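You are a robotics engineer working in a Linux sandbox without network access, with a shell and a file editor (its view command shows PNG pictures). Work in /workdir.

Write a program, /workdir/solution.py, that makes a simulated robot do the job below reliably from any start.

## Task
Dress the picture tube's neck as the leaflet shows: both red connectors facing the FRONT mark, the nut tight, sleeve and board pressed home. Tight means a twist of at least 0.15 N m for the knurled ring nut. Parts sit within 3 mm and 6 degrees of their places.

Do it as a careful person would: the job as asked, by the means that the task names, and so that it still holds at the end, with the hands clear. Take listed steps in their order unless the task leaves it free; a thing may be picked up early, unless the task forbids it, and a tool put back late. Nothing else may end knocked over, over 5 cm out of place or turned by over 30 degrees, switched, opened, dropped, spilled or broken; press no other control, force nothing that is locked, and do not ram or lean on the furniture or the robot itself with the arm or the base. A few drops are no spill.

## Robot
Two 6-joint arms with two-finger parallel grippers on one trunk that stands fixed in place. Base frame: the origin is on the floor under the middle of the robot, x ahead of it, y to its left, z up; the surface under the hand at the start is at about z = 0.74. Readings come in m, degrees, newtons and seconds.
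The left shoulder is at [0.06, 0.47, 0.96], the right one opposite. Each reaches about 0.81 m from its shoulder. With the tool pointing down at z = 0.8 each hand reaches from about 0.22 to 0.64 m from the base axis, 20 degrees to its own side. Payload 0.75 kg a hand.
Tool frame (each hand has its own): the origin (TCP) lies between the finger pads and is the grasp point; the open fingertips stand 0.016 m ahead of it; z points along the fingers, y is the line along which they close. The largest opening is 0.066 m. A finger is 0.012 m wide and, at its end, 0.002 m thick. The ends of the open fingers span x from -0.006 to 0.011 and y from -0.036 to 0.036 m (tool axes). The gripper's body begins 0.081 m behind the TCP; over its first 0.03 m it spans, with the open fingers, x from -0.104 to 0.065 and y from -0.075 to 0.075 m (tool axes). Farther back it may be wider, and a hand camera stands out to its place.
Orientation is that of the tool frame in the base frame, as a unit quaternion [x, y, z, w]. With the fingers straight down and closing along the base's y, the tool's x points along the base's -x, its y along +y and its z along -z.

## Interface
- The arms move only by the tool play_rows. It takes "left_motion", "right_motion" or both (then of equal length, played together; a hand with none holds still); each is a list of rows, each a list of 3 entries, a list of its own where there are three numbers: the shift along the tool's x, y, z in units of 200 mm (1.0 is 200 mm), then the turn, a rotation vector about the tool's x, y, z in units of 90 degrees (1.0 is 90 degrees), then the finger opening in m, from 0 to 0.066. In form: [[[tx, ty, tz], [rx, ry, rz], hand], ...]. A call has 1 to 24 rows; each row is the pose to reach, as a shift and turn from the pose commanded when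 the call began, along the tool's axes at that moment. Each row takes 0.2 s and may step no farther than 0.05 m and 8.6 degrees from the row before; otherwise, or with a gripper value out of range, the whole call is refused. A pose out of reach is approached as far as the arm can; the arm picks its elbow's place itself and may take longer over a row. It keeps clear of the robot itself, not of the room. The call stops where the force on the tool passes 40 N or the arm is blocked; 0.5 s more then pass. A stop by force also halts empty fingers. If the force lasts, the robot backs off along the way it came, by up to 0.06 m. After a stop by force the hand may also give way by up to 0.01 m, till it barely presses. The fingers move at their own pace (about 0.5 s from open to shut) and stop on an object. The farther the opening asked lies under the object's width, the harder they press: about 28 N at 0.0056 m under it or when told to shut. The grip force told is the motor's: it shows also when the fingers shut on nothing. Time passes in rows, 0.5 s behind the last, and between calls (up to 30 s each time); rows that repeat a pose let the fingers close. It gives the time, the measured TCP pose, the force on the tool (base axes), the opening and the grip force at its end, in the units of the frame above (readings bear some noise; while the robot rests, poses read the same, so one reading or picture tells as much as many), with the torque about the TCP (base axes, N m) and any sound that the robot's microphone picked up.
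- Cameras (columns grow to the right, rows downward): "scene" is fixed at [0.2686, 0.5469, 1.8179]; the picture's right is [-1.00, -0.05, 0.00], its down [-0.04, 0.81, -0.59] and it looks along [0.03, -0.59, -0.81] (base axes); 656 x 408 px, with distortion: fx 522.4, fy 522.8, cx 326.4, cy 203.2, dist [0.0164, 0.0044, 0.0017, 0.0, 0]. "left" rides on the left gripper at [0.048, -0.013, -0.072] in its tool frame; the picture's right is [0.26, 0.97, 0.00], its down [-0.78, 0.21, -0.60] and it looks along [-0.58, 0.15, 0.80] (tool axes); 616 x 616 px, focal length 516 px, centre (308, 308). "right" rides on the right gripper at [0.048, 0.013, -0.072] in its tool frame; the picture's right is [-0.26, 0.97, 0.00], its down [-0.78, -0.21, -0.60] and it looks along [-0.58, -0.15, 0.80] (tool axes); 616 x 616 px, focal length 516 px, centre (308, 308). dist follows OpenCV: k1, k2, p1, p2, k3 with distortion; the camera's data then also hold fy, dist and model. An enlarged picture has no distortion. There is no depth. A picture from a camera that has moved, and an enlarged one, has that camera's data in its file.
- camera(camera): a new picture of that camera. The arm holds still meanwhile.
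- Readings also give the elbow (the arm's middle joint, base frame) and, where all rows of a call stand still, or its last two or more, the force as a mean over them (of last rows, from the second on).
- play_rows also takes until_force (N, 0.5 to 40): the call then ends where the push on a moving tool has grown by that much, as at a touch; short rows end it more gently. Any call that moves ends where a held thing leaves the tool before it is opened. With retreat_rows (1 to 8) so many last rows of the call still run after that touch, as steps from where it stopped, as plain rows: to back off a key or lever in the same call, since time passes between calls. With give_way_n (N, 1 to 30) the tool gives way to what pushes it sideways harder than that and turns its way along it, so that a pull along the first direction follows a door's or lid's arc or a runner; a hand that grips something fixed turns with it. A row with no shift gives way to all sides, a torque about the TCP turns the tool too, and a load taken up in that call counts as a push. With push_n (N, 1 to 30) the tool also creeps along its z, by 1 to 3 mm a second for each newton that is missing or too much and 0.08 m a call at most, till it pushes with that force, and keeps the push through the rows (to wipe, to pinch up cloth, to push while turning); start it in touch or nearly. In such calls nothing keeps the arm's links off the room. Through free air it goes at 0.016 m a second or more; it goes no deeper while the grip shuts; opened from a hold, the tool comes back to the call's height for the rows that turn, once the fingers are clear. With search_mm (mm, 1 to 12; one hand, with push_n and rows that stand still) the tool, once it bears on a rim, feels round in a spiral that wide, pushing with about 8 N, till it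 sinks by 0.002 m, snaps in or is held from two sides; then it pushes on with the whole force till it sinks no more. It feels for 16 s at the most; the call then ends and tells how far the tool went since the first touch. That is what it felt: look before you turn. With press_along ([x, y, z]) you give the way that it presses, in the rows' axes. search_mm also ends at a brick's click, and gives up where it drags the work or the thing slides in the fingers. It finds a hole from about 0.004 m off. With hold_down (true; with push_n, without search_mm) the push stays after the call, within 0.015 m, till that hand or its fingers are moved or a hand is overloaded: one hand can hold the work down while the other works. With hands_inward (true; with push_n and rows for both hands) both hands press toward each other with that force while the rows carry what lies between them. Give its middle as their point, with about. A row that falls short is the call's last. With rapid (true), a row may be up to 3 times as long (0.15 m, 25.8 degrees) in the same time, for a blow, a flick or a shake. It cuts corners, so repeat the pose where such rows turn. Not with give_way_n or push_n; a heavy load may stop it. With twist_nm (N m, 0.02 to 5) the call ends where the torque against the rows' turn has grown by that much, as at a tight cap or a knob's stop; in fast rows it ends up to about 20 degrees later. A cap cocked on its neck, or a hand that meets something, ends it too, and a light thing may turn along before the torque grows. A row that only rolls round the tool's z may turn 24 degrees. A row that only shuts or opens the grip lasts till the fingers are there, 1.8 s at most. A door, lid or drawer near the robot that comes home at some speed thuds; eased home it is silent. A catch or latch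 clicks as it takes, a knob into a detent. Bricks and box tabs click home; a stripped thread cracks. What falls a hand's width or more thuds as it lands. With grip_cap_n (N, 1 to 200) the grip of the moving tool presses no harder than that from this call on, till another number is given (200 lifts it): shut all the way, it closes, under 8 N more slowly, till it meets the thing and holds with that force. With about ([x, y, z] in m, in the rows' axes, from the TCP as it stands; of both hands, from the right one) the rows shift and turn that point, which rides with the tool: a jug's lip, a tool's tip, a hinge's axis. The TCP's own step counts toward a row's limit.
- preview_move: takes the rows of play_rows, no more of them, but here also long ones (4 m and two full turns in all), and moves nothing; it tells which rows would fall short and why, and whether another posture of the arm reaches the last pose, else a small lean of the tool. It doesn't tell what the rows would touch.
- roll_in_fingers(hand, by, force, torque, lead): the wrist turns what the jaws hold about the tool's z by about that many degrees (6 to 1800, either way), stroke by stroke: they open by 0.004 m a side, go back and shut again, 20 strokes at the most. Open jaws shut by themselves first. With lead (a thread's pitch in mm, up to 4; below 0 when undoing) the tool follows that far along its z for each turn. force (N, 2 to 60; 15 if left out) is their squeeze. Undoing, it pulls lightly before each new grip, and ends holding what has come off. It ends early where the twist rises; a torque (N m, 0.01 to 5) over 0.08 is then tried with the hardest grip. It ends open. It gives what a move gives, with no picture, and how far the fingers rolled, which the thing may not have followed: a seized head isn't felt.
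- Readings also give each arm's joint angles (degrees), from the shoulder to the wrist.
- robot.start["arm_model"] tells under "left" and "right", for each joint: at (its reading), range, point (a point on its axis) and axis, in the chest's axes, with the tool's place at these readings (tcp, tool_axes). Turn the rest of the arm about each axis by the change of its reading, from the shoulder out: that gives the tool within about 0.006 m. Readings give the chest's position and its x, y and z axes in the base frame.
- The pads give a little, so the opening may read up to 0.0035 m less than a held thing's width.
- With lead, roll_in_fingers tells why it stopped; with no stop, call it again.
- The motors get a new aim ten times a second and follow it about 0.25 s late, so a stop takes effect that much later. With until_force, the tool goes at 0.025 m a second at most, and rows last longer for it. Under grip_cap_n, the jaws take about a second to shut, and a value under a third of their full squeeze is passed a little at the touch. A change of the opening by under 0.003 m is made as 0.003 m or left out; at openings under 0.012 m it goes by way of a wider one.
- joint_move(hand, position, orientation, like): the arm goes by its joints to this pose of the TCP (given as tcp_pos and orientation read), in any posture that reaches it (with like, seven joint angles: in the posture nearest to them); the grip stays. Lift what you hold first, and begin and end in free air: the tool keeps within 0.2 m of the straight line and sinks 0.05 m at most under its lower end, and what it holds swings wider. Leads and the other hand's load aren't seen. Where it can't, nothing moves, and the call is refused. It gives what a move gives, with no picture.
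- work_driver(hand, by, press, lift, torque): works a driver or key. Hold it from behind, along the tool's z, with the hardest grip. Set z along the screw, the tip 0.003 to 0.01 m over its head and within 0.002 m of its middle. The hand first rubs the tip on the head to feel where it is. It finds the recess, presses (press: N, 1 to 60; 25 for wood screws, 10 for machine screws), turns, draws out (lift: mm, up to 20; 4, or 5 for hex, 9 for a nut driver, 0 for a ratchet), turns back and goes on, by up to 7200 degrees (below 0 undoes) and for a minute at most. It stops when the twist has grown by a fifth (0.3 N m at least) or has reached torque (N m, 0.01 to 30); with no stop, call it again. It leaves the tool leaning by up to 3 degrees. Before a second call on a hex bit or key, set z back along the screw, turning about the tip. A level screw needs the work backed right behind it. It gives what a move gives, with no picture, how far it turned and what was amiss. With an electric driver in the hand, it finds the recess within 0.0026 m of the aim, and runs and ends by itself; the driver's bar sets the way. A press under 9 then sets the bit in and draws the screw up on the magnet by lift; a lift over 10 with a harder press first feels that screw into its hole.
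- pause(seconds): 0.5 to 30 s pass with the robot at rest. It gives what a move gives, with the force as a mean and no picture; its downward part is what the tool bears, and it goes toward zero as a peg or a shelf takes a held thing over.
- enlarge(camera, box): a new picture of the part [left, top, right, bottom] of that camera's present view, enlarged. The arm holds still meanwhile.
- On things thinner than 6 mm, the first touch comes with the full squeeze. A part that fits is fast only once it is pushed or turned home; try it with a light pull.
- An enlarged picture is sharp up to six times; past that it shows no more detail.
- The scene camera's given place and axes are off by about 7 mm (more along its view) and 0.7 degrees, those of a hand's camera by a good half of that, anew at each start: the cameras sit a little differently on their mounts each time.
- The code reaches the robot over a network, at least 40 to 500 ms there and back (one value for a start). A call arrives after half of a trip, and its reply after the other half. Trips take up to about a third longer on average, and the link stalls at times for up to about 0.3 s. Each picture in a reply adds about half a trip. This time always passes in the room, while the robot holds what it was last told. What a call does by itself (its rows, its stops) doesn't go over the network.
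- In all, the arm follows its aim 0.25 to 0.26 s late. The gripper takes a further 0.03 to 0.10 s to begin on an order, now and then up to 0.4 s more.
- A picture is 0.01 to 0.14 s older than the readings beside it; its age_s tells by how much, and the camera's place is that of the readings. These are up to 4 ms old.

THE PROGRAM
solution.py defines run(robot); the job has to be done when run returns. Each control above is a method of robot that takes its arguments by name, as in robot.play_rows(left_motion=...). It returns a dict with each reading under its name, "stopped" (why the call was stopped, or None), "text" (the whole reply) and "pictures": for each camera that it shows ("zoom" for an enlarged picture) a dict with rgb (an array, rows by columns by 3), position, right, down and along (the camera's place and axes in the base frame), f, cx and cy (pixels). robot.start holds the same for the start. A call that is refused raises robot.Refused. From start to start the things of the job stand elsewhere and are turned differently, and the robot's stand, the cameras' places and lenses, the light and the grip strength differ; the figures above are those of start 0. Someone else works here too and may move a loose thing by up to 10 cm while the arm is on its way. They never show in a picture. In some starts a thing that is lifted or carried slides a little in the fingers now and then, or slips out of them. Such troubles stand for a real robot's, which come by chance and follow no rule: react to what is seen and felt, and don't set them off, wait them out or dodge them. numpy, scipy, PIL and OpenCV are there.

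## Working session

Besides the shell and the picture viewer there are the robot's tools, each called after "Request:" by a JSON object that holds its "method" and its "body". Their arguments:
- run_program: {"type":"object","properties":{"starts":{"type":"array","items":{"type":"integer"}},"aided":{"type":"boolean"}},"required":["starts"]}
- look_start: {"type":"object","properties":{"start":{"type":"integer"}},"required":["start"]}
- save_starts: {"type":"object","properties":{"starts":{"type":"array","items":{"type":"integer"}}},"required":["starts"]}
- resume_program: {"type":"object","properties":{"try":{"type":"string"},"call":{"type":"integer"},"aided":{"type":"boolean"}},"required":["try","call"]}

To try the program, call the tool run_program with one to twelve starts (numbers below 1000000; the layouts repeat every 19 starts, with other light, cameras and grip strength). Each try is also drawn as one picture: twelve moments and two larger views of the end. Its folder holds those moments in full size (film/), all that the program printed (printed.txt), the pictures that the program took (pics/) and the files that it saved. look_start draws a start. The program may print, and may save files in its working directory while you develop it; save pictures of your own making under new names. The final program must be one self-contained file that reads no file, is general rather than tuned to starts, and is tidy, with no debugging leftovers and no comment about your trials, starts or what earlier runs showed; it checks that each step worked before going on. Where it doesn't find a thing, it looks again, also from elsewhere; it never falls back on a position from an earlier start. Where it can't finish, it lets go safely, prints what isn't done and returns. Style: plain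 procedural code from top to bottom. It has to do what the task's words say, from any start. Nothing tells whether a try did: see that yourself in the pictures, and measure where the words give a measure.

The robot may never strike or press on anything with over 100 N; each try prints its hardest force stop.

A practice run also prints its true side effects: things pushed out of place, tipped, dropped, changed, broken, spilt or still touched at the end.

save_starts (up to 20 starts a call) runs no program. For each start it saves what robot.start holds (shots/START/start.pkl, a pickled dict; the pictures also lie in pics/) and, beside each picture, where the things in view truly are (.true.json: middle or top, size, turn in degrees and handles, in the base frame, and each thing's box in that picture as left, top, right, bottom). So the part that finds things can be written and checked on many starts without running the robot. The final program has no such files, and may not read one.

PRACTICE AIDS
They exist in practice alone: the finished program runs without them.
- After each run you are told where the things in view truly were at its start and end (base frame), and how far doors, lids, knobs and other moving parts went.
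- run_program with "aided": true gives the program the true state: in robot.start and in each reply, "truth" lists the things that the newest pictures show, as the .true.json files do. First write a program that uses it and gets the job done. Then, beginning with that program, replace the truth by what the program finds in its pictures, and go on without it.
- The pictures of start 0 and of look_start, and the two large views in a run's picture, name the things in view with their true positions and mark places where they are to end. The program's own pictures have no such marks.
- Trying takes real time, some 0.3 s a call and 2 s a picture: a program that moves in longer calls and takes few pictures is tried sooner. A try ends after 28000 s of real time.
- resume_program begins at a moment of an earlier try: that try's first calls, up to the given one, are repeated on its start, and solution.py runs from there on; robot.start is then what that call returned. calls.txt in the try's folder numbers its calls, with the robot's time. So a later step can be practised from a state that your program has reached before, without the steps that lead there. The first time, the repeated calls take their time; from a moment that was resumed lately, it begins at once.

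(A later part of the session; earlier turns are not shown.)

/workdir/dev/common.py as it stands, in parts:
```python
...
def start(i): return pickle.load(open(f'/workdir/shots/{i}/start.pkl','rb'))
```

View /workdir/pics/a.png

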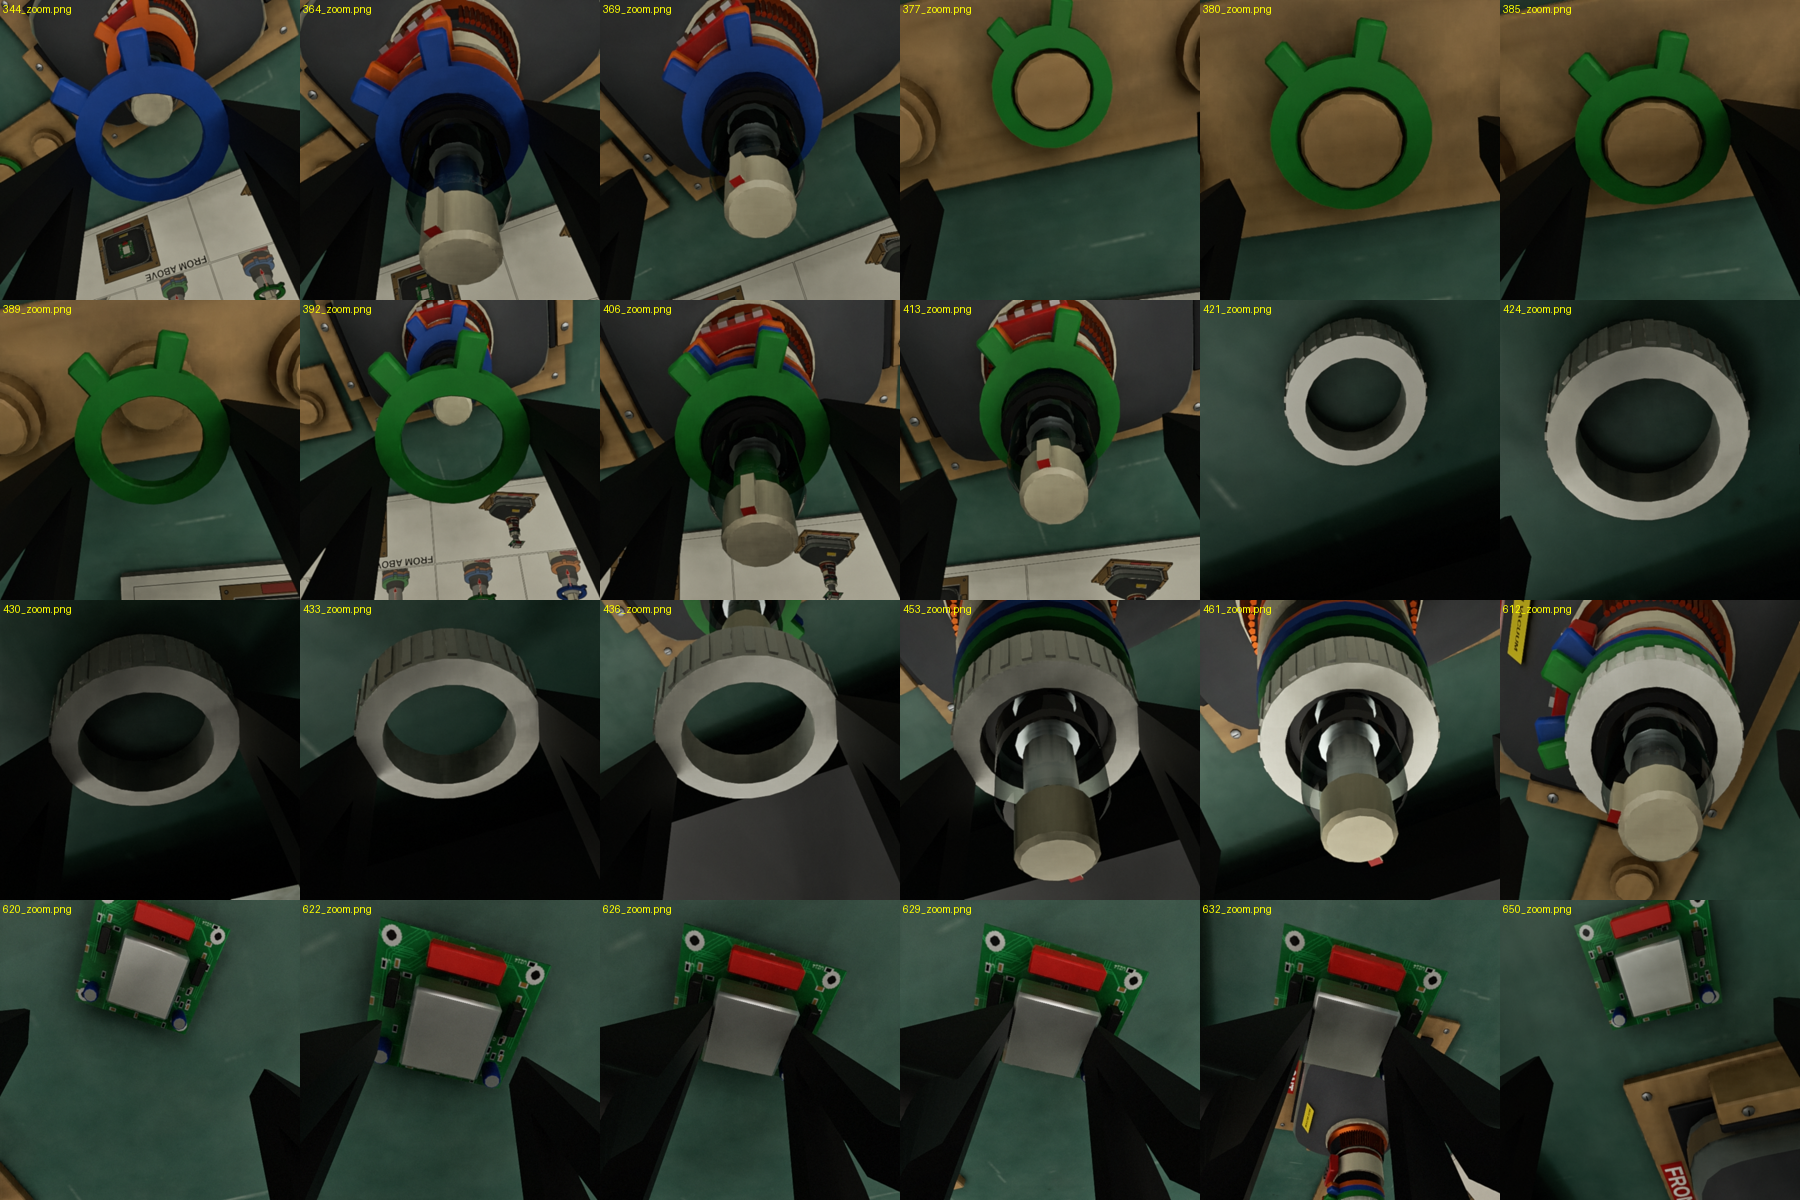

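View /workdir/pics/b.png

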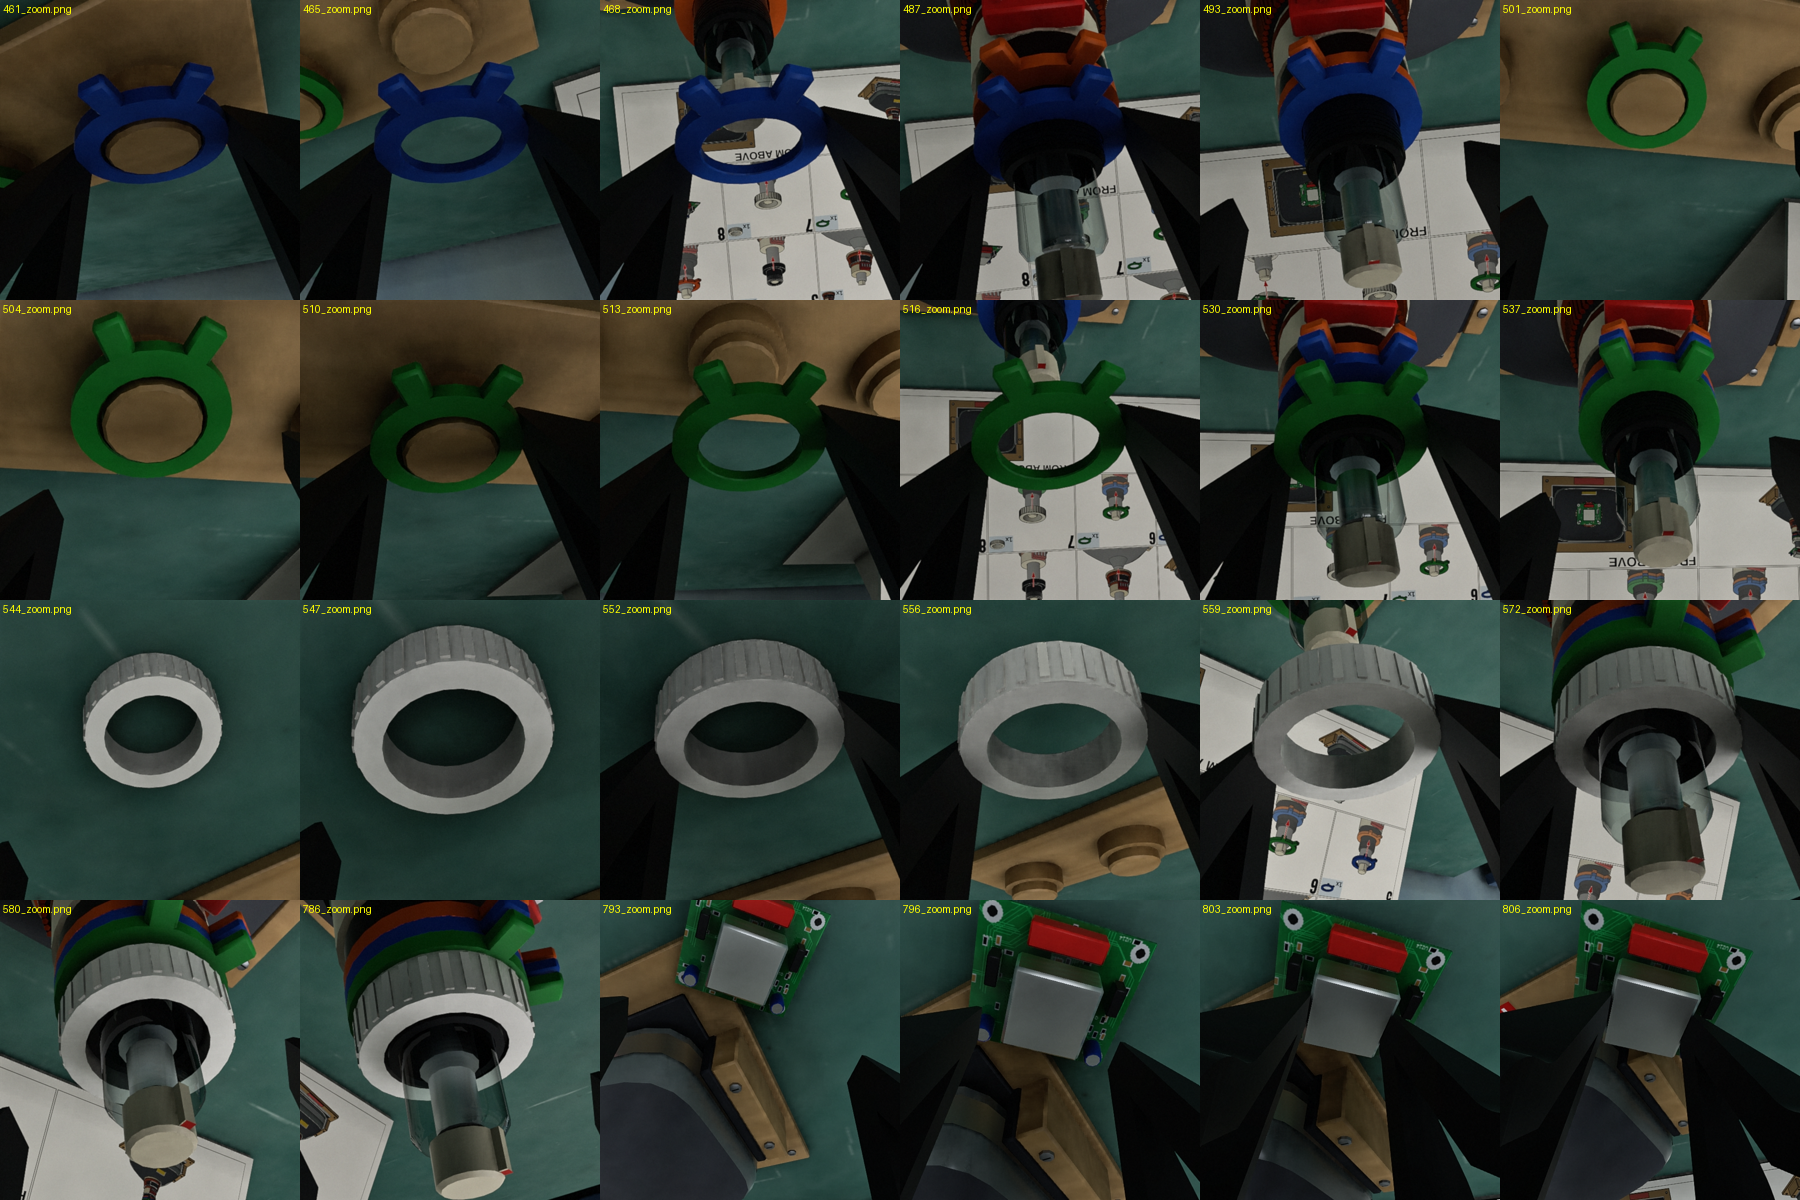

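```bash
cd /workdir; awk '$1>=385 && $1<=590' runs/062_start130/calls.txt | awk '{printf "%s:%s:%s ", $1,$2,substr($4,1,2)}'; cat > solution.py <<'EOF'
def run(robot):
    print([l for l in robot.start['text'].split('\n') if l.startswith(('time','right_tcp','right_o','right_ft','right_tor'))])
    for cam in ('scene','right'):
        for t in robot.camera(camera=cam).get('truth') or []:
            if 'ring' in t['name']: print(cam,t['name'],t['centre'],t['yaw'],t['tilt'])
EOF
```

```text
385:597.5:pl 386:598.5:pl 387:599.5:pl 388:600.9:pl 389:601.0:en 390:602.0:pl 391:603.4:pl 392:603.5:en 393:606.2:pl 394:609.2:pl 395:609.3:en 396:611.1:pl 397:612.0:pl 398:613.1:pl 399:614.3:pl 400:615.5:pl 401:616.7:pl 402:617.9:pl 403:619.1:pl 404:620.1:pl 405:621.1:pl 406:622.1:pl 407:623.1:pl 408:624.2:pl 409:625.2:pl 410:626.1:pl 411:627.1:pl 412:627.2:en 413:628.6:pl 414:629.6:pl 415:631.0:pl 416:631.8:pl 417:633.2:pl 418:634.6:pl 419:634.7:en 420:636.6:pl 421:637.4:pl 422:638.8:pl 423:641.0:pl 424:646.4:pl 425:648.4:pl 426:652.3:pl 427:653.5:pl 428:655.1:pl 429:656.5:pl 430:657.9:pl 431:659.3:pl 432:660.7:pl 433:662.1:pl 434:663.5:pl 435:664.9:pl 436:666.3:pl 437:667.7:pl 438:669.1:pl 439:670.5:pl 440:671.9:pl 441:673.3:pl 442:674.7:pl 443:675.5:pl 444:676.9:pl 445:682.3:pl 446:683.3:pl 447:684.7:pl 448:685.7:pl 449:687.1:pl 450:688.5:pl 451:689.9:pl 452:691.3:pl 453:692.7:pl 454:694.1:pl 455:695.5:pl 456:696.9:pl 457:698.3:pl 458:699.7:pl 459:701.1:pl 460:702.5:pl 461:703.9:pl 462:705.3:pl 463:706.1:pl 464:707.5:pl 465:712.9:pl 466:713.9:pl 467:715.3:pl 468:716.7:pl 469:718.1:pl 470:719.5:pl 471:720.9:pl 472:722.4:pl 473:723.8:pl 474:725.2:pl 475:726.6:pl 476:728.0:pl 477:729.4:pl 478:730.8:pl 479:732.2:pl 480:733.6:pl 481:735.0:pl 482:735.8:pl 483:737.2:pl 484:742.6:pl 485:743.6:pl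 486:745.0:pl 487:746.0:pl 488:747.4:pl 489:748.8:pl 490:750.2:pl 491:751.6:pl 492:753.0:pl 493:754.4:pl 494:755.8:pl 495:757.2:pl 496:758.6:pl 497:760.1:pl 498:761.5:pl 499:762.9:pl 500:764.3:pl 501:765.7:pl 502:766.5:pl 503:768.0:pl 504:773.4:pl 505:774.4:pl 506:775.8:pl 507:777.2:pl 508:778.6:pl 509:780.0:pl 510:781.4:pl 511:782.8:pl 512:784.2:pl 513:785.6:pl 514:787.0:pl 515:788.4:pl 516:789.8:pl 517:791.2:pl 518:792.6:pl 519:794.0:pl 520:795.4:pl 521:796.2:pl 522:797.6:pl 523:803.0:pl 524:804.0:pl 525:805.4:pl 526:806.4:pl 527:807.8:pl 528:809.2:pl 529:810.6:pl 530:812.0:pl 531:813.4:pl 532:814.8:pl 533:816.2:pl 534:817.6:pl 535:819.0:pl 536:820.4:pl 537:821.8:pl 538:823.2:pl 539:824.6:pl 540:826.0:pl 541:826.8:pl 542:828.2:pl 543:833.6:pl 544:834.6:pl 545:836.0:pl 546:837.0:pl 547:838.4:pl 548:839.8:pl 549:841.2:pl 550:842.6:pl 551:844.0:pl 552:845.4:pl 553:846.8:pl 554:848.2:pl 555:849.3:pl 556:850.3:pl 557:851.3:pl 558:852.8:pl 559:853.8:pl 560:854.8:pl 561:855.8:pl 562:857.4:pl 563:858.2:pl 564:859.6:pl 565:859.7:en 566:861.4:pl 567:862.3:pl 568:863.7:pl 569:866.1:pl 570:869.9:pl 571:885.1:pl 572:885.2:en 573:888.6:pl 574:888.7:en 575:891.5:pl 576:892.5:pl 577:893.9:pl 578:893.9:en 579:895.0:pl 580:896.4:pl 581:896.5:en 582:899.6:pl 583:902.6:pl 584:902.6:en 585:908.8:pl 586:911.0:pl 587:912.0:pl 588:913.1:pl 589:914.1:pl 590:915.1:pl 
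```

Request:
{"method": "resume_program", "body": {"try": "062_start130", "call": 412, "aided": true}}

```text
start 130: the program ran to its end; ended at 628 s after 2 calls; force stops 0; side effects: wj ring nut is still touched; picture: runs/063_start130/film.png
truly, at the start (base frame, m): deflection yoke middle [0.44, 0.05, 0.763], turned -158.0 degrees; purity ring middle [0.391, -0.406, 0.76], turned -78.0 degrees; four-pole ring middle [0.397, -0.272, 0.76], turned -113.0 degrees; six-pole ring middle [0.394, -0.34, 0.76], turned -88.0 degrees; magnet sleeve middle [0.399, 0.132, 0.756], turned -97.0 degrees; knurled ring nut middle [0.235, -0.318, 0.745], turned -86.0 degrees; neck board middle [0.299, 0.143, 0.754], turned -129.0 degrees; peg board middle [0.397, -0.34, 0.752], turned -93.0 degrees
truly, at the end (base frame, m): deflection yoke middle [0.359, -0.11, 0.856], turned -89.0 degrees; purity ring middle [0.354, -0.11, 0.891], turned -90.0 degrees; four-pole ring middle [0.355, -0.11, 0.895], turned -90.0 degrees; six-pole ring middle [0.354, -0.11, 0.899], turned -91.0 degrees; magnet sleeve middle [0.358, -0.11, 0.896], turned -62.0 degrees; knurled ring nut middle [0.358, -0.11, 0.911], turned -86.0 degrees; neck board middle [0.299, 0.143, 0.754], turned -129.0 degrees; peg board middle [0.398, -0.339, 0.752], turned -93.0 degrees; leaflet middle [0.648, -0.191, 0.873], turned -96.0 degrees
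[]
scene purity ring [0.354, -0.11, 0.891] -90.0 0
scene four-pole ring [0.355, -0.11, 0.895] -90.0 0
scene six-pole ring [0.354, -0.11, 0.899] -91.0 0
scene knurled ring nut [0.358, -0.11, 0.911] -86.0 0
right purity ring [0.354, -0.11, 0.891] -90.0 0
right four-pole ring [0.355, -0.11, 0.895] -90.0 0
right six-pole ring [0.354, -0.11, 0.899] -91.0 0
right knurled ring nut [0.358, -0.11, 0.911] -86.0 0
```

Request:
{"method": "resume_program", "body": {"try": "062_start130", "call": 423, "aided": true}}

```text
start 130: the program ran to its end; ended at 641 s after 2 calls; force stops 0; side effects: none; picture: runs/064_start130/film.png
truly, at the start (base frame, m): deflection yoke middle [0.44, 0.05, 0.763], turned -158.0 degrees; purity ring middle [0.391, -0.406, 0.76], turned -78.0 degrees; four-pole ring middle [0.397, -0.272, 0.76], turned -113.0 degrees; six-pole ring middle [0.394, -0.34, 0.76], turned -88.0 degrees; magnet sleeve middle [0.399, 0.132, 0.756], turned -97.0 degrees; knurled ring nut middle [0.235, -0.318, 0.745], turned -86.0 degrees; neck board middle [0.299, 0.143, 0.754], turned -129.0 degrees; peg board middle [0.397, -0.34, 0.752], turned -93.0 degrees
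truly, at the end (base frame, m): deflection yoke middle [0.359, -0.11, 0.856], turned -89.0 degrees; six-pole ring middle [0.354, -0.11, 0.899], turned -91.0 degrees; knurled ring nut middle [0.358, -0.11, 0.911], turned -86.0 degrees; neck board middle [0.299, 0.143, 0.754], turned -129.0 degrees; leaflet middle [0.648, -0.191, 0.873], turned -96.0 degrees; peg board middle [0.398, -0.339, 0.752], turned -93.0 degrees
['time: 641.0', 'right_tcp_pos: [0.3677, -0.1114, 1.0861]', 'right_orientation: [0.991, -0.1, -0.093, 0.01]', 'right_ft_force: [-6.3, -6.4, -4.2]', 'right_torque: [0.02, -0.09, -0.01]', 'right_opening: 0.0527']
scene purity ring [0.354, -0.11, 0.891] -90.0 0
scene four-pole ring [0.355, -0.11, 0.895] -90.0 0
scene six-pole ring [0.354, -0.11, 0.899] -91.0 0
scene knurled ring nut [0.358, -0.11, 0.911] -86.0 0
right six-pole ring [0.354, -0.11, 0.899] -91.0 0
right knurled ring nut [0.358, -0.11, 0.911] -86.0 0
```

Request:
{"method": "resume_program", "body": {"try": "062_start130", "call": 445, "aided": true}}

```text
start 130: the program ran to its end; ended at 683 s after 2 calls; force stops 0; side effects: none; picture: runs/065_start130/film.png
truly, at the start (base frame, m): deflection yoke middle [0.44, 0.05, 0.763], turned -158.0 degrees; purity ring middle [0.391, -0.406, 0.76], turned -78.0 degrees; four-pole ring middle [0.397, -0.272, 0.76], turned -113.0 degrees; six-pole ring middle [0.394, -0.34, 0.76], turned -88.0 degrees; magnet sleeve middle [0.399, 0.132, 0.756], turned -97.0 degrees; knurled ring nut middle [0.235, -0.318, 0.745], turned -86.0 degrees; neck board middle [0.299, 0.143, 0.754], turned -129.0 degrees; peg board middle [0.397, -0.34, 0.752], turned -93.0 degrees
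truly, at the end (base frame, m): deflection yoke middle [0.359, -0.11, 0.856], turned -89.0 degrees; purity ring middle [0.354, -0.11, 0.891], turned -90.0 degrees; four-pole ring middle [0.355, -0.11, 0.895], turned -90.0 degrees; six-pole ring middle [0.354, -0.11, 0.899], turned -91.0 degrees; magnet sleeve middle [0.358, -0.11, 0.896], turned -62.0 degrees; knurled ring nut middle [0.358, -0.11, 0.91], turned 110.0 degrees; neck board middle [0.299, 0.143, 0.754], turned -129.0 degrees; peg board middle [0.398, -0.339, 0.752], turned -93.0 degrees; leaflet middle [0.648, -0.191, 0.873], turned -96.0 degrees
['time: 682.3', 'right_tcp_pos: [0.3629, -0.1083, 0.9482]', 'right_orientation: [-0.45, 0.892, -0.035, 0.017]', 'right_ft_force: [-0.9, -0.5, 0.4]', 'right_torque: [-0.08, 0.03, 0.0]', 'right_opening: 0.0527']
scene four-pole ring [0.355, -0.11, 0.895] -90.0 0
scene six-pole ring [0.354, -0.11, 0.899] -91.0 0
scene knurled ring nut [0.358, -0.11, 0.91] 110.0 0
right purity ring [0.354, -0.11, 0.891] -90.0 0
right four-pole ring [0.355, -0.11, 0.895] -90.0 0
right six-pole ring [0.354, -0.11, 0.899] -91.0 0
right knurled ring nut [0.358, -0.11, 0.91] 110.0 0
```

```bash
cd /workdir; cp solution.py dev/probe.py; cp dev/clean_v8.py solution.py
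```

```text
(no output)
```

```bash
cd /workdir; cat > solution.py <<'EOF'
def run(robot):
    r=robot.pause(seconds=0.5)
    print([l for l in r['text'].split('\n') if l.startswith(('time','right_tcp','right_o','right_ft','right_tor'))])
    for t in robot.camera(camera='right').get('truth') or []:
        if 'ring' in t['name']: print(t['name'],t['centre'],t['yaw'],t['tilt'])
EOF
```

```text
(no output)
```

Request:
{"method": "resume_program", "body": {"try": "062_start130", "call": 523, "aided": true}}

```text
start 130: the program ran to its end; ended at 804 s after 2 calls; force stops 0; side effects: none; picture: runs/066_start130/film.png
truly, at the start (base frame, m): deflection yoke middle [0.44, 0.05, 0.763], turned -158.0 degrees; purity ring middle [0.391, -0.406, 0.76], turned -78.0 degrees; four-pole ring middle [0.397, -0.272, 0.76], turned -113.0 degrees; six-pole ring middle [0.394, -0.34, 0.76], turned -88.0 degrees; magnet sleeve middle [0.399, 0.132, 0.756], turned -97.0 degrees; knurled ring nut middle [0.235, -0.318, 0.745], turned -86.0 degrees; neck board middle [0.299, 0.143, 0.754], turned -129.0 degrees; peg board middle [0.397, -0.34, 0.752], turned -93.0 degrees
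truly, at the end (base frame, m): deflection yoke middle [0.359, -0.11, 0.856], turned -89.0 degrees; purity ring middle [0.354, -0.11, 0.891], turned -90.0 degrees; four-pole ring middle [0.354, -0.109, 0.895], turned -92.0 degrees; six-pole ring middle [0.354, -0.11, 0.899], turned -82.0 degrees; magnet sleeve middle [0.358, -0.11, 0.896], turned -62.0 degrees; knurled ring nut middle [0.358, -0.11, 0.908], turned 167.0 degrees; neck board middle [0.299, 0.143, 0.754], turned -129.0 degrees; peg board middle [0.398, -0.339, 0.752], turned -93.0 degrees; leaflet middle [0.648, -0.191, 0.873], turned -96.0 degrees
['time: 804.1', 'right_tcp_pos: [0.362, -0.1087, 0.9468]', 'right_orientation: [-0.453, 0.891, -0.035, 0.013]', 'right_ft_force: [-1.8, -2.7, 1.0]', 'right_torque: [-0.1, 0.04, -0.01]', 'right_opening: 0.0527']
purity ring [0.354, -0.11, 0.891] -90.0 0
four-pole ring [0.354, -0.109, 0.895] -92.0 0
six-pole ring [0.354, -0.11, 0.899] -82.0 0
knurled ring nut [0.358, -0.11, 0.908] 167.0 0
```

Request:
{"method": "resume_program", "body": {"try": "062_start130", "call": 547, "aided": true}}

```text
start 130: the program ran to its end; ended at 840 s after 2 calls; force stops 0; side effects: none; picture: runs/067_start130/film.png
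truly, at the start (base frame, m): deflection yoke middle [0.44, 0.05, 0.763], turned -158.0 degrees; purity ring middle [0.391, -0.406, 0.76], turned -78.0 degrees; four-pole ring middle [0.397, -0.272, 0.76], turned -113.0 degrees; six-pole ring middle [0.394, -0.34, 0.76], turned -88.0 degrees; magnet sleeve middle [0.399, 0.132, 0.756], turned -97.0 degrees; knurled ring nut middle [0.235, -0.318, 0.745], turned -86.0 degrees; neck board middle [0.299, 0.143, 0.754], turned -129.0 degrees; peg board middle [0.397, -0.34, 0.752], turned -93.0 degrees
truly, at the end (base frame, m): deflection yoke middle [0.359, -0.11, 0.856], turned -89.0 degrees; purity ring middle [0.354, -0.11, 0.891], turned -90.0 degrees; four-pole ring middle [0.354, -0.109, 0.895], turned -92.0 degrees; six-pole ring middle [0.354, -0.11, 0.899], turned -82.0 degrees; magnet sleeve middle [0.358, -0.11, 0.896], turned -62.0 degrees; knurled ring nut middle [0.358, -0.11, 0.907], turned 2.0 degrees; neck board middle [0.299, 0.143, 0.754], turned -129.0 degrees; peg board middle [0.398, -0.339, 0.752], turned -93.0 degrees; leaflet middle [0.648, -0.191, 0.873], turned -96.0 degrees
['time: 839.5', 'right_tcp_pos: [0.3616, -0.1063, 0.9222]', 'right_orientation: [-0.509, 0.86, -0.038, 0.011]', 'right_ft_force: [0.6, 0.6, 2.7]', 'right_torque: [-0.12, 0.02, 0.01]', 'right_opening: 0.053']
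purity ring [0.354, -0.11, 0.891] -90.0 0
four-pole ring [0.354, -0.109, 0.895] -92.0 0
six-pole ring [0.354, -0.11, 0.899] -82.0 0
knurled ring nut [0.358, -0.11, 0.907] 2.0 0
```

Request:
{"method": "resume_program", "body": {"try": "062_start130", "call": 557, "aided": true}}

```text
start 130: the program ran to its end; ended at 853 s after 2 calls; force stops 0; side effects: wj ring nut is still touched; picture: runs/068_start130/film.png
truly, at the start (base frame, m): deflection yoke middle [0.44, 0.05, 0.763], turned -158.0 degrees; purity ring middle [0.391, -0.406, 0.76], turned -78.0 degrees; four-pole ring middle [0.397, -0.272, 0.76], turned -113.0 degrees; six-pole ring middle [0.394, -0.34, 0.76], turned -88.0 degrees; magnet sleeve middle [0.399, 0.132, 0.756], turned -97.0 degrees; knurled ring nut middle [0.235, -0.318, 0.745], turned -86.0 degrees; neck board middle [0.299, 0.143, 0.754], turned -129.0 degrees; peg board middle [0.397, -0.34, 0.752], turned -93.0 degrees
truly, at the end (base frame, m): deflection yoke middle [0.359, -0.11, 0.856], turned -89.0 degrees; purity ring middle [0.354, -0.11, 0.891], turned -90.0 degrees; four-pole ring middle [0.354, -0.109, 0.895], turned -93.0 degrees; six-pole ring middle [0.354, -0.11, 0.899], turned -83.0 degrees; magnet sleeve middle [0.358, -0.11, 0.896], turned -62.0 degrees; knurled ring nut middle [0.358, -0.11, 0.907], turned -94.0 degrees; neck board middle [0.299, 0.143, 0.754], turned -129.0 degrees; peg board middle [0.398, -0.339, 0.752], turned -93.0 degrees; leaflet middle [0.648, -0.191, 0.873], turned -96.0 degrees
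['time: 852.4', 'right_tcp_pos: [0.3621, -0.1097, 0.9219]', 'right_orientation: [0.338, 0.94, -0.014, 0.039]', 'right_ft_force: [4.6, 6.0, -1.8]', 'right_torque: [-0.04, 0.04, 0.2]', 'right_opening: 0.0394']
purity ring [0.354, -0.11, 0.891] -90.0 0
four-pole ring [0.354, -0.109, 0.895] -93.0 0
six-pole ring [0.354, -0.11, 0.899] -83.0 0
knurled ring nut [0.358, -0.11, 0.907] -94.0 0
```

Request:
{"method": "resume_program", "body": {"try": "062_start130", "call": 562, "aided": true}}

```text
start 130: the program ran to its end; ended at 859 s after 2 calls; force stops 0; side effects: none; picture: runs/069_start130/film.png
truly, at the start (base frame, m): deflection yoke middle [0.44, 0.05, 0.763], turned -158.0 degrees; purity ring middle [0.391, -0.406, 0.76], turned -78.0 degrees; four-pole ring middle [0.397, -0.272, 0.76], turned -113.0 degrees; six-pole ring middle [0.394, -0.34, 0.76], turned -88.0 degrees; magnet sleeve middle [0.399, 0.132, 0.756], turned -97.0 degrees; knurled ring nut middle [0.235, -0.318, 0.745], turned -86.0 degrees; neck board middle [0.299, 0.143, 0.754], turned -129.0 degrees; peg board middle [0.397, -0.34, 0.752], turned -93.0 degrees
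truly, at the end (base frame, m): deflection yoke middle [0.359, -0.11, 0.856], turned -89.0 degrees; purity ring middle [0.354, -0.11, 0.891], turned -90.0 degrees; four-pole ring middle [0.354, -0.109, 0.895], turned -93.0 degrees; six-pole ring middle [0.354, -0.11, 0.899], turned -83.0 degrees; magnet sleeve middle [0.358, -0.11, 0.896], turned -62.0 degrees; knurled ring nut middle [0.358, -0.11, 0.907], turned -100.0 degrees; neck board middle [0.299, 0.143, 0.754], turned -129.0 degrees; peg board middle [0.398, -0.339, 0.752], turned -93.0 degrees; leaflet middle [0.648, -0.191, 0.873], turned -96.0 degrees
['time: 858.5', 'right_tcp_pos: [0.3613, -0.1096, 0.9218]', 'right_orientation: [0.476, 0.879, -0.007, 0.04]', 'right_ft_force: [1.0, 1.5, 0.0]', 'right_torque: [0.06, -0.06, -0.01]', 'right_opening: 0.0527']
purity ring [0.354, -0.11, 0.891] -90.0 0
four-pole ring [0.354, -0.109, 0.895] -93.0 0
six-pole ring [0.354, -0.11, 0.899] -83.0 0
knurled ring nut [0.358, -0.11, 0.907] -100.0 0
```

```bash
cd /workdir; cp solution.py dev/probe.py; cp dev/clean_v8.py solution.py
```

```text
(no output)
```

```bash
cd /workdir; cp dev/probe.py solution.py
```

```text
(no output)
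```

Request:
{"method": "resume_program", "body": {"try": "062_start130", "call": 465, "aided": true}}

```text
start 130: the program ran to its end; ended at 714 s after 2 calls; force stops 0; side effects: none; picture: runs/070_start130/film.png
truly, at the start (base frame, m): deflection yoke middle [0.44, 0.05, 0.763], turned -158.0 degrees; purity ring middle [0.391, -0.406, 0.76], turned -78.0 degrees; four-pole ring middle [0.397, -0.272, 0.76], turned -113.0 degrees; six-pole ring middle [0.394, -0.34, 0.76], turned -88.0 degrees; magnet sleeve middle [0.399, 0.132, 0.756], turned -97.0 degrees; knurled ring nut middle [0.235, -0.318, 0.745], turned -86.0 degrees; neck board middle [0.299, 0.143, 0.754], turned -129.0 degrees; peg board middle [0.397, -0.34, 0.752], turned -93.0 degrees
truly, at the end (base frame, m): deflection yoke middle [0.359, -0.11, 0.856], turned -89.0 degrees; purity ring middle [0.354, -0.11, 0.891], turned -90.0 degrees; four-pole ring middle [0.354, -0.109, 0.895], turned -92.0 degrees; six-pole ring middle [0.354, -0.11, 0.899], turned -82.0 degrees; magnet sleeve middle [0.358, -0.11, 0.896], turned -62.0 degrees; knurled ring nut middle [0.358, -0.11, 0.91], turned -57.0 degrees; neck board middle [0.299, 0.143, 0.754], turned -129.0 degrees; peg board middle [0.398, -0.339, 0.752], turned -93.0 degrees; leaflet middle [0.648, -0.191, 0.873], turned -96.0 degrees
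['time: 714.0', 'right_tcp_pos: [0.3612, -0.108, 0.948]', 'right_orientation: [-0.454, 0.89, -0.035, 0.015]', 'right_ft_force: [-1.6, -2.3, 1.2]', 'right_torque: [-0.09, 0.03, -0.01]', 'right_opening: 0.053']
purity ring [0.354, -0.11, 0.891] -90.0 0
four-pole ring [0.354, -0.109, 0.895] -92.0 0
six-pole ring [0.354, -0.11, 0.899] -82.0 0
knurled ring nut [0.358, -0.11, 0.91] -57.0 0
```

Request:
{"method": "resume_program", "body": {"try": "062_start130", "call": 484, "aided": true}}

```text
start 130: the program ran to its end; ended at 744 s after 2 calls; force stops 0; side effects: none; picture: runs/071_start130/film.png
truly, at the start (base frame, m): deflection yoke middle [0.44, 0.05, 0.763], turned -158.0 degrees; purity ring middle [0.391, -0.406, 0.76], turned -78.0 degrees; four-pole ring middle [0.397, -0.272, 0.76], turned -113.0 degrees; six-pole ring middle [0.394, -0.34, 0.76], turned -88.0 degrees; magnet sleeve middle [0.399, 0.132, 0.756], turned -97.0 degrees; knurled ring nut middle [0.235, -0.318, 0.745], turned -86.0 degrees; neck board middle [0.299, 0.143, 0.754], turned -129.0 degrees; peg board middle [0.397, -0.34, 0.752], turned -93.0 degrees
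truly, at the end (base frame, m): deflection yoke middle [0.359, -0.11, 0.856], turned -89.0 degrees; purity ring middle [0.354, -0.11, 0.891], turned -90.0 degrees; four-pole ring middle [0.354, -0.109, 0.895], turned -92.0 degrees; six-pole ring middle [0.354, -0.11, 0.899], turned -82.0 degrees; magnet sleeve middle [0.358, -0.11, 0.896], turned -62.0 degrees; knurled ring nut middle [0.358, -0.11, 0.909], turned 139.0 degrees; neck board middle [0.299, 0.143, 0.754], turned -129.0 degrees; peg board middle [0.398, -0.339, 0.752], turned -93.0 degrees; leaflet middle [0.648, -0.191, 0.873], turned -96.0 degrees
['time: 743.7', 'right_tcp_pos: [0.3605, -0.1078, 0.9476]', 'right_orientation: [-0.456, 0.889, -0.035, 0.015]', 'right_ft_force: [-2.3, -2.8, -0.1]', 'right_torque: [-0.09, 0.06, 0.01]', 'right_opening: 0.0527']
purity ring [0.354, -0.11, 0.891] -90.0 0
four-pole ring [0.354, -0.109, 0.895] -92.0 0
six-pole ring [0.354, -0.11, 0.899] -82.0 0
knurled ring nut [0.358, -0.11, 0.909] 139.0 0
```

Request:
{"method": "resume_program", "body": {"try": "062_start130", "call": 504, "aided": true}}

```text
start 130: the program ran to its end; ended at 775 s after 2 calls; force stops 0; side effects: none; picture: runs/072_start130/film.png
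truly, at the start (base frame, m): deflection yoke middle [0.44, 0.05, 0.763], turned -158.0 degrees; purity ring middle [0.391, -0.406, 0.76], turned -78.0 degrees; four-pole ring middle [0.397, -0.272, 0.76], turned -113.0 degrees; six-pole ring middle [0.394, -0.34, 0.76], turned -88.0 degrees; magnet sleeve middle [0.399, 0.132, 0.756], turned -97.0 degrees; knurled ring nut middle [0.235, -0.318, 0.745], turned -86.0 degrees; neck board middle [0.299, 0.143, 0.754], turned -129.0 degrees; peg board middle [0.397, -0.34, 0.752], turned -93.0 degrees
truly, at the end (base frame, m): deflection yoke middle [0.359, -0.11, 0.856], turned -89.0 degrees; purity ring middle [0.354, -0.11, 0.891], turned -90.0 degrees; four-pole ring middle [0.354, -0.109, 0.895], turned -92.0 degrees; six-pole ring middle [0.354, -0.11, 0.899], turned -82.0 degrees; magnet sleeve middle [0.358, -0.11, 0.896], turned -62.0 degrees; knurled ring nut middle [0.358, -0.11, 0.908], turned -29.0 degrees; neck board middle [0.299, 0.143, 0.754], turned -129.0 degrees; peg board middle [0.398, -0.339, 0.752], turned -93.0 degrees; leaflet middle [0.648, -0.191, 0.873], turned -96.0 degrees
['time: 774.4', 'right_tcp_pos: [0.3613, -0.1084, 0.9471]', 'right_orientation: [-0.453, 0.891, -0.037, 0.014]', 'right_ft_force: [-2.4, -3.5, 0.4]', 'right_torque: [-0.01, -0.02, 0.0]', 'right_opening: 0.053']
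purity ring [0.354, -0.11, 0.891] -90.0 0
four-pole ring [0.354, -0.109, 0.895] -92.0 0
six-pole ring [0.354, -0.11, 0.899] -82.0 0
knurled ring nut [0.358, -0.11, 0.908] -29.0 0
```

```bash
cd /workdir; cp dev/clean_v8.py solution.py
```

```text
(no output)
```

```bash
cd /workdir; cp dev/probe.py solution.py
```

```text
(no output)
```

Request:
{"method": "resume_program", "body": {"try": "062_start130", "call": 448, "aided": true}}

```text
start 130: the program ran to its end; ended at 687 s after 2 calls; force stops 0; side effects: none; picture: runs/073_start130/film.png
truly, at the start (base frame, m): deflection yoke middle [0.44, 0.05, 0.763], turned -158.0 degrees; purity ring middle [0.391, -0.406, 0.76], turned -78.0 degrees; four-pole ring middle [0.397, -0.272, 0.76], turned -113.0 degrees; six-pole ring middle [0.394, -0.34, 0.76], turned -88.0 degrees; magnet sleeve middle [0.399, 0.132, 0.756], turned -97.0 degrees; knurled ring nut middle [0.235, -0.318, 0.745], turned -86.0 degrees; neck board middle [0.299, 0.143, 0.754], turned -129.0 degrees; peg board middle [0.397, -0.34, 0.752], turned -93.0 degrees
truly, at the end (base frame, m): deflection yoke middle [0.359, -0.11, 0.856], turned -89.0 degrees; purity ring middle [0.354, -0.11, 0.891], turned -90.0 degrees; four-pole ring middle [0.355, -0.11, 0.895], turned -90.0 degrees; six-pole ring middle [0.354, -0.11, 0.899], turned -91.0 degrees; magnet sleeve middle [0.358, -0.11, 0.896], turned -62.0 degrees; knurled ring nut middle [0.358, -0.11, 0.91], turned 110.0 degrees; neck board middle [0.299, 0.143, 0.754], turned -129.0 degrees; peg board middle [0.398, -0.339, 0.752], turned -93.0 degrees; leaflet middle [0.648, -0.191, 0.873], turned -96.0 degrees
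['time: 686.8', 'right_tcp_pos: [0.3628, -0.1072, 0.9323]', 'right_orientation: [-0.506, 0.862, -0.042, 0.01]', 'right_ft_force: [-0.9, -1.5, 1.4]', 'right_torque: [0.1, -0.04, 0.01]', 'right_opening: 0.0527']
purity ring [0.354, -0.11, 0.891] -90.0 0
four-pole ring [0.355, -0.11, 0.895] -90.0 0
six-pole ring [0.354, -0.11, 0.899] -91.0 0
knurled ring nut [0.358, -0.11, 0.91] 110.0 0
```

Request:
{"method": "resume_program", "body": {"try": "062_start130", "call": 450, "aided": true}}

```text
start 130: the program ran to its end; ended at 690 s after 2 calls; force stops 0; side effects: wj ring nut is still touched; picture: runs/074_start130/film.png
truly, at the start (base frame, m): deflection yoke middle [0.44, 0.05, 0.763], turned -158.0 degrees; purity ring middle [0.391, -0.406, 0.76], turned -78.0 degrees; four-pole ring middle [0.397, -0.272, 0.76], turned -113.0 degrees; six-pole ring middle [0.394, -0.34, 0.76], turned -88.0 degrees; magnet sleeve middle [0.399, 0.132, 0.756], turned -97.0 degrees; knurled ring nut middle [0.235, -0.318, 0.745], turned -86.0 degrees; neck board middle [0.299, 0.143, 0.754], turned -129.0 degrees; peg board middle [0.397, -0.34, 0.752], turned -93.0 degrees
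truly, at the end (base frame, m): deflection yoke middle [0.359, -0.11, 0.856], turned -89.0 degrees; purity ring middle [0.354, -0.11, 0.891], turned -90.0 degrees; four-pole ring middle [0.355, -0.11, 0.895], turned -90.0 degrees; six-pole ring middle [0.354, -0.11, 0.899], turned -91.0 degrees; magnet sleeve middle [0.358, -0.11, 0.896], turned -62.0 degrees; knurled ring nut middle [0.358, -0.11, 0.91], turned 110.0 degrees; neck board middle [0.299, 0.143, 0.754], turned -129.0 degrees; peg board middle [0.398, -0.339, 0.752], turned -93.0 degrees; leaflet middle [0.648, -0.191, 0.873], turned -96.0 degrees
['time: 689.5', 'right_tcp_pos: [0.3637, -0.1057, 0.9229]', 'right_orientation: [-0.507, 0.861, -0.037, 0.015]', 'right_ft_force: [-0.3, -0.1, 5.6]', 'right_torque: [-0.06, 0.08, -0.05]', 'right_opening: 0.0394']
purity ring [0.354, -0.11, 0.891] -90.0 0
four-pole ring [0.355, -0.11, 0.895] -90.0 0
six-pole ring [0.354, -0.11, 0.899] -91.0 0
knurled ring nut [0.358, -0.11, 0.91] 110.0 0
```

Request:
{"method": "resume_program", "body": {"try": "062_start130", "call": 455, "aided": true}}

```text
start 130: the program ran to its end; ended at 697 s after 2 calls; force stops 0; side effects: wj ring nut is still touched; picture: runs/075_start130/film.png
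truly, at the start (base frame, m): deflection yoke middle [0.44, 0.05, 0.763], turned -158.0 degrees; purity ring middle [0.391, -0.406, 0.76], turned -78.0 degrees; four-pole ring middle [0.397, -0.272, 0.76], turned -113.0 degrees; six-pole ring middle [0.394, -0.34, 0.76], turned -88.0 degrees; magnet sleeve middle [0.399, 0.132, 0.756], turned -97.0 degrees; knurled ring nut middle [0.235, -0.318, 0.745], turned -86.0 degrees; neck board middle [0.299, 0.143, 0.754], turned -129.0 degrees; peg board middle [0.397, -0.34, 0.752], turned -93.0 degrees
truly, at the end (base frame, m): deflection yoke middle [0.359, -0.11, 0.856], turned -89.0 degrees; purity ring middle [0.354, -0.11, 0.891], turned -90.0 degrees; four-pole ring middle [0.354, -0.109, 0.895], turned -92.0 degrees; six-pole ring middle [0.354, -0.11, 0.899], turned -82.0 degrees; magnet sleeve middle [0.358, -0.11, 0.896], turned -62.0 degrees; knurled ring nut middle [0.358, -0.11, 0.91], turned 35.0 degrees; neck board middle [0.299, 0.143, 0.754], turned -129.0 degrees; peg board middle [0.398, -0.339, 0.752], turned -93.0 degrees; leaflet middle [0.648, -0.191, 0.873], turned -96.0 degrees
['time: 696.6', 'right_tcp_pos: [0.3654, -0.1103, 0.9228]', 'right_orientation: [0.117, 0.992, -0.022, 0.039]', 'right_ft_force: [2.8, 3.1, -5.9]', 'right_torque: [0.17, -0.2, 0.03]', 'right_opening: 0.0394']
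purity ring [0.354, -0.11, 0.891] -90.0 0
four-pole ring [0.354, -0.109, 0.895] -92.0 0
six-pole ring [0.354, -0.11, 0.899] -82.0 0
knurled ring nut [0.358, -0.11, 0.91] 35.0 0
```

Request:
{"method": "resume_program", "body": {"try": "062_start130", "call": 461, "aided": true}}

```text
start 130: the program ran to its end; ended at 705 s after 2 calls; force stops 0; side effects: wj ring nut is still touched; picture: runs/076_start130/film.png
truly, at the start (base frame, m): deflection yoke middle [0.44, 0.05, 0.763], turned -158.0 degrees; purity ring middle [0.391, -0.406, 0.76], turned -78.0 degrees; four-pole ring middle [0.397, -0.272, 0.76], turned -113.0 degrees; six-pole ring middle [0.394, -0.34, 0.76], turned -88.0 degrees; magnet sleeve middle [0.399, 0.132, 0.756], turned -97.0 degrees; knurled ring nut middle [0.235, -0.318, 0.745], turned -86.0 degrees; neck board middle [0.299, 0.143, 0.754], turned -129.0 degrees; peg board middle [0.397, -0.34, 0.752], turned -93.0 degrees
truly, at the end (base frame, m): deflection yoke middle [0.359, -0.11, 0.856], turned -89.0 degrees; purity ring middle [0.354, -0.11, 0.891], turned -90.0 degrees; four-pole ring middle [0.354, -0.109, 0.895], turned -92.0 degrees; six-pole ring middle [0.354, -0.11, 0.899], turned -82.0 degrees; magnet sleeve middle [0.358, -0.11, 0.896], turned -62.0 degrees; knurled ring nut middle [0.358, -0.11, 0.91], turned -57.0 degrees; neck board middle [0.299, 0.143, 0.754], turned -129.0 degrees; peg board middle [0.398, -0.339, 0.752], turned -93.0 degrees; leaflet middle [0.648, -0.191, 0.873], turned -96.0 degrees
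['time: 705.0', 'right_tcp_pos: [0.3606, -0.1133, 0.9226]', 'right_orientation: [0.784, 0.619, 0.004, 0.045]', 'right_ft_force: [2.6, 2.2, -4.0]', 'right_torque: [0.0, -0.21, 0.07]', 'right_opening: 0.0391']
purity ring [0.354, -0.11, 0.891] -90.0 0
four-pole ring [0.354, -0.109, 0.895] -92.0 0
six-pole ring [0.354, -0.11, 0.899] -82.0 0
knurled ring nut [0.358, -0.11, 0.91] -57.0 0
```

```bash
cd /workdir; cp dev/clean_v8.py solution.py
```

```text
(no output)
```

```bash
cd /workdir; cat > solution.py <<'EOF'
import numpy as np
def run(robot):
    r=robot.pause(seconds=0.5)
    print([l for l in r['text'].split('\n') if l.startswith(('time','right_tcp','right_o','right_ft','right_tor'))])
    for t in robot.camera(camera='right').get('truth') or []:
        if 'ring' in t['name']: print(t['name'],t['centre'],t['yaw'],t['tilt'])
    for cam,h in (('scene',26),('right',170)):
        p=robot.camera(camera=cam)['pictures'][cam]; d=np.array([0.358,-0.11,0.905])-p['position']
        u=int(p['cx']+p['f']*(d@p['right'])/(d@p['along'])); v=int(p['cy']+p['f']*(d@p['down'])/(d@p['along']))
        robot.enlarge(camera=cam,box=[u-h,v-h,u+h,v+h])
EOF
cp solution.py dev/probe2.py
```

```text
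(no output)
```

Request:
{"method": "resume_program", "body": {"try": "062_start130", "call": 451, "aided": true}}

```text
start 130: the program ran to its end; ended at 692 s after 6 calls; force stops 0; side effects: wj ring nut is still touched; picture: runs/077_start130/film.png
truly, at the start (base frame, m): deflection yoke middle [0.44, 0.05, 0.763], turned -158.0 degrees; purity ring middle [0.391, -0.406, 0.76], turned -78.0 degrees; four-pole ring middle [0.397, -0.272, 0.76], turned -113.0 degrees; six-pole ring middle [0.394, -0.34, 0.76], turned -88.0 degrees; magnet sleeve middle [0.399, 0.132, 0.756], turned -97.0 degrees; knurled ring nut middle [0.235, -0.318, 0.745], turned -86.0 degrees; neck board middle [0.299, 0.143, 0.754], turned -129.0 degrees; peg board middle [0.397, -0.34, 0.752], turned -93.0 degrees
truly, at the end (base frame, m): deflection yoke middle [0.359, -0.11, 0.856], turned -89.0 degrees; purity ring middle [0.354, -0.11, 0.891], turned -90.0 degrees; four-pole ring middle [0.355, -0.11, 0.895], turned -90.0 degrees; six-pole ring middle [0.354, -0.11, 0.899], turned -91.0 degrees; magnet sleeve middle [0.358, -0.11, 0.896], turned -62.0 degrees; knurled ring nut middle [0.358, -0.11, 0.91], turned 95.0 degrees; neck board middle [0.299, 0.143, 0.754], turned -129.0 degrees; peg board middle [0.398, -0.339, 0.752], turned -93.0 degrees; leaflet middle [0.648, -0.191, 0.873], turned -96.0 degrees
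['time: 691.0', 'right_tcp_pos: [0.3645, -0.1063, 0.9229]', 'right_orientation: [-0.394, 0.918, -0.034, 0.019]', 'right_ft_force: [0.7, 0.7, 5.9]', 'right_torque: [-0.07, 0.05, 0.02]', 'right_opening: 0.0394']
purity ring [0.354, -0.11, 0.891] -90.0 0
four-pole ring [0.355, -0.11, 0.895] -90.0 0
six-pole ring [0.354, -0.11, 0.899] -91.0 0
knurled ring nut [0.358, -0.11, 0.91] 95.0 0
```

Request:
{"method": "resume_program", "body": {"try": "062_start130", "call": 452, "aided": true}}

```text
start 130: the program ran to its end; ended at 693 s after 6 calls; force stops 0; side effects: wj ring nut is still touched; picture: runs/078_start130/film.png
truly, at the start (base frame, m): deflection yoke middle [0.44, 0.05, 0.763], turned -158.0 degrees; purity ring middle [0.391, -0.406, 0.76], turned -78.0 degrees; four-pole ring middle [0.397, -0.272, 0.76], turned -113.0 degrees; six-pole ring middle [0.394, -0.34, 0.76], turned -88.0 degrees; magnet sleeve middle [0.399, 0.132, 0.756], turned -97.0 degrees; knurled ring nut middle [0.235, -0.318, 0.745], turned -86.0 degrees; neck board middle [0.299, 0.143, 0.754], turned -129.0 degrees; peg board middle [0.397, -0.34, 0.752], turned -93.0 degrees
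truly, at the end (base frame, m): deflection yoke middle [0.359, -0.11, 0.856], turned -89.0 degrees; purity ring middle [0.354, -0.11, 0.891], turned -90.0 degrees; four-pole ring middle [0.355, -0.11, 0.895], turned -90.0 degrees; six-pole ring middle [0.354, -0.11, 0.899], turned -91.0 degrees; magnet sleeve middle [0.358, -0.11, 0.896], turned -62.0 degrees; knurled ring nut middle [0.358, -0.11, 0.91], turned 80.0 degrees; neck board middle [0.299, 0.143, 0.754], turned -129.0 degrees; peg board middle [0.398, -0.339, 0.752], turned -93.0 degrees; leaflet middle [0.648, -0.191, 0.873], turned -96.0 degrees
['time: 692.4', 'right_tcp_pos: [0.3652, -0.1072, 0.9229]', 'right_orientation: [-0.273, 0.961, -0.032, 0.024]', 'right_ft_force: [4.0, 5.2, 4.9]', 'right_torque: [-0.33, -0.01, 0.0]', 'right_opening: 0.0394']
purity ring [0.354, -0.11, 0.891] -90.0 0
four-pole ring [0.355, -0.11, 0.895] -90.0 0
six-pole ring [0.354, -0.11, 0.899] -91.0 0
knurled ring nut [0.358, -0.11, 0.91] 80.0 0
```

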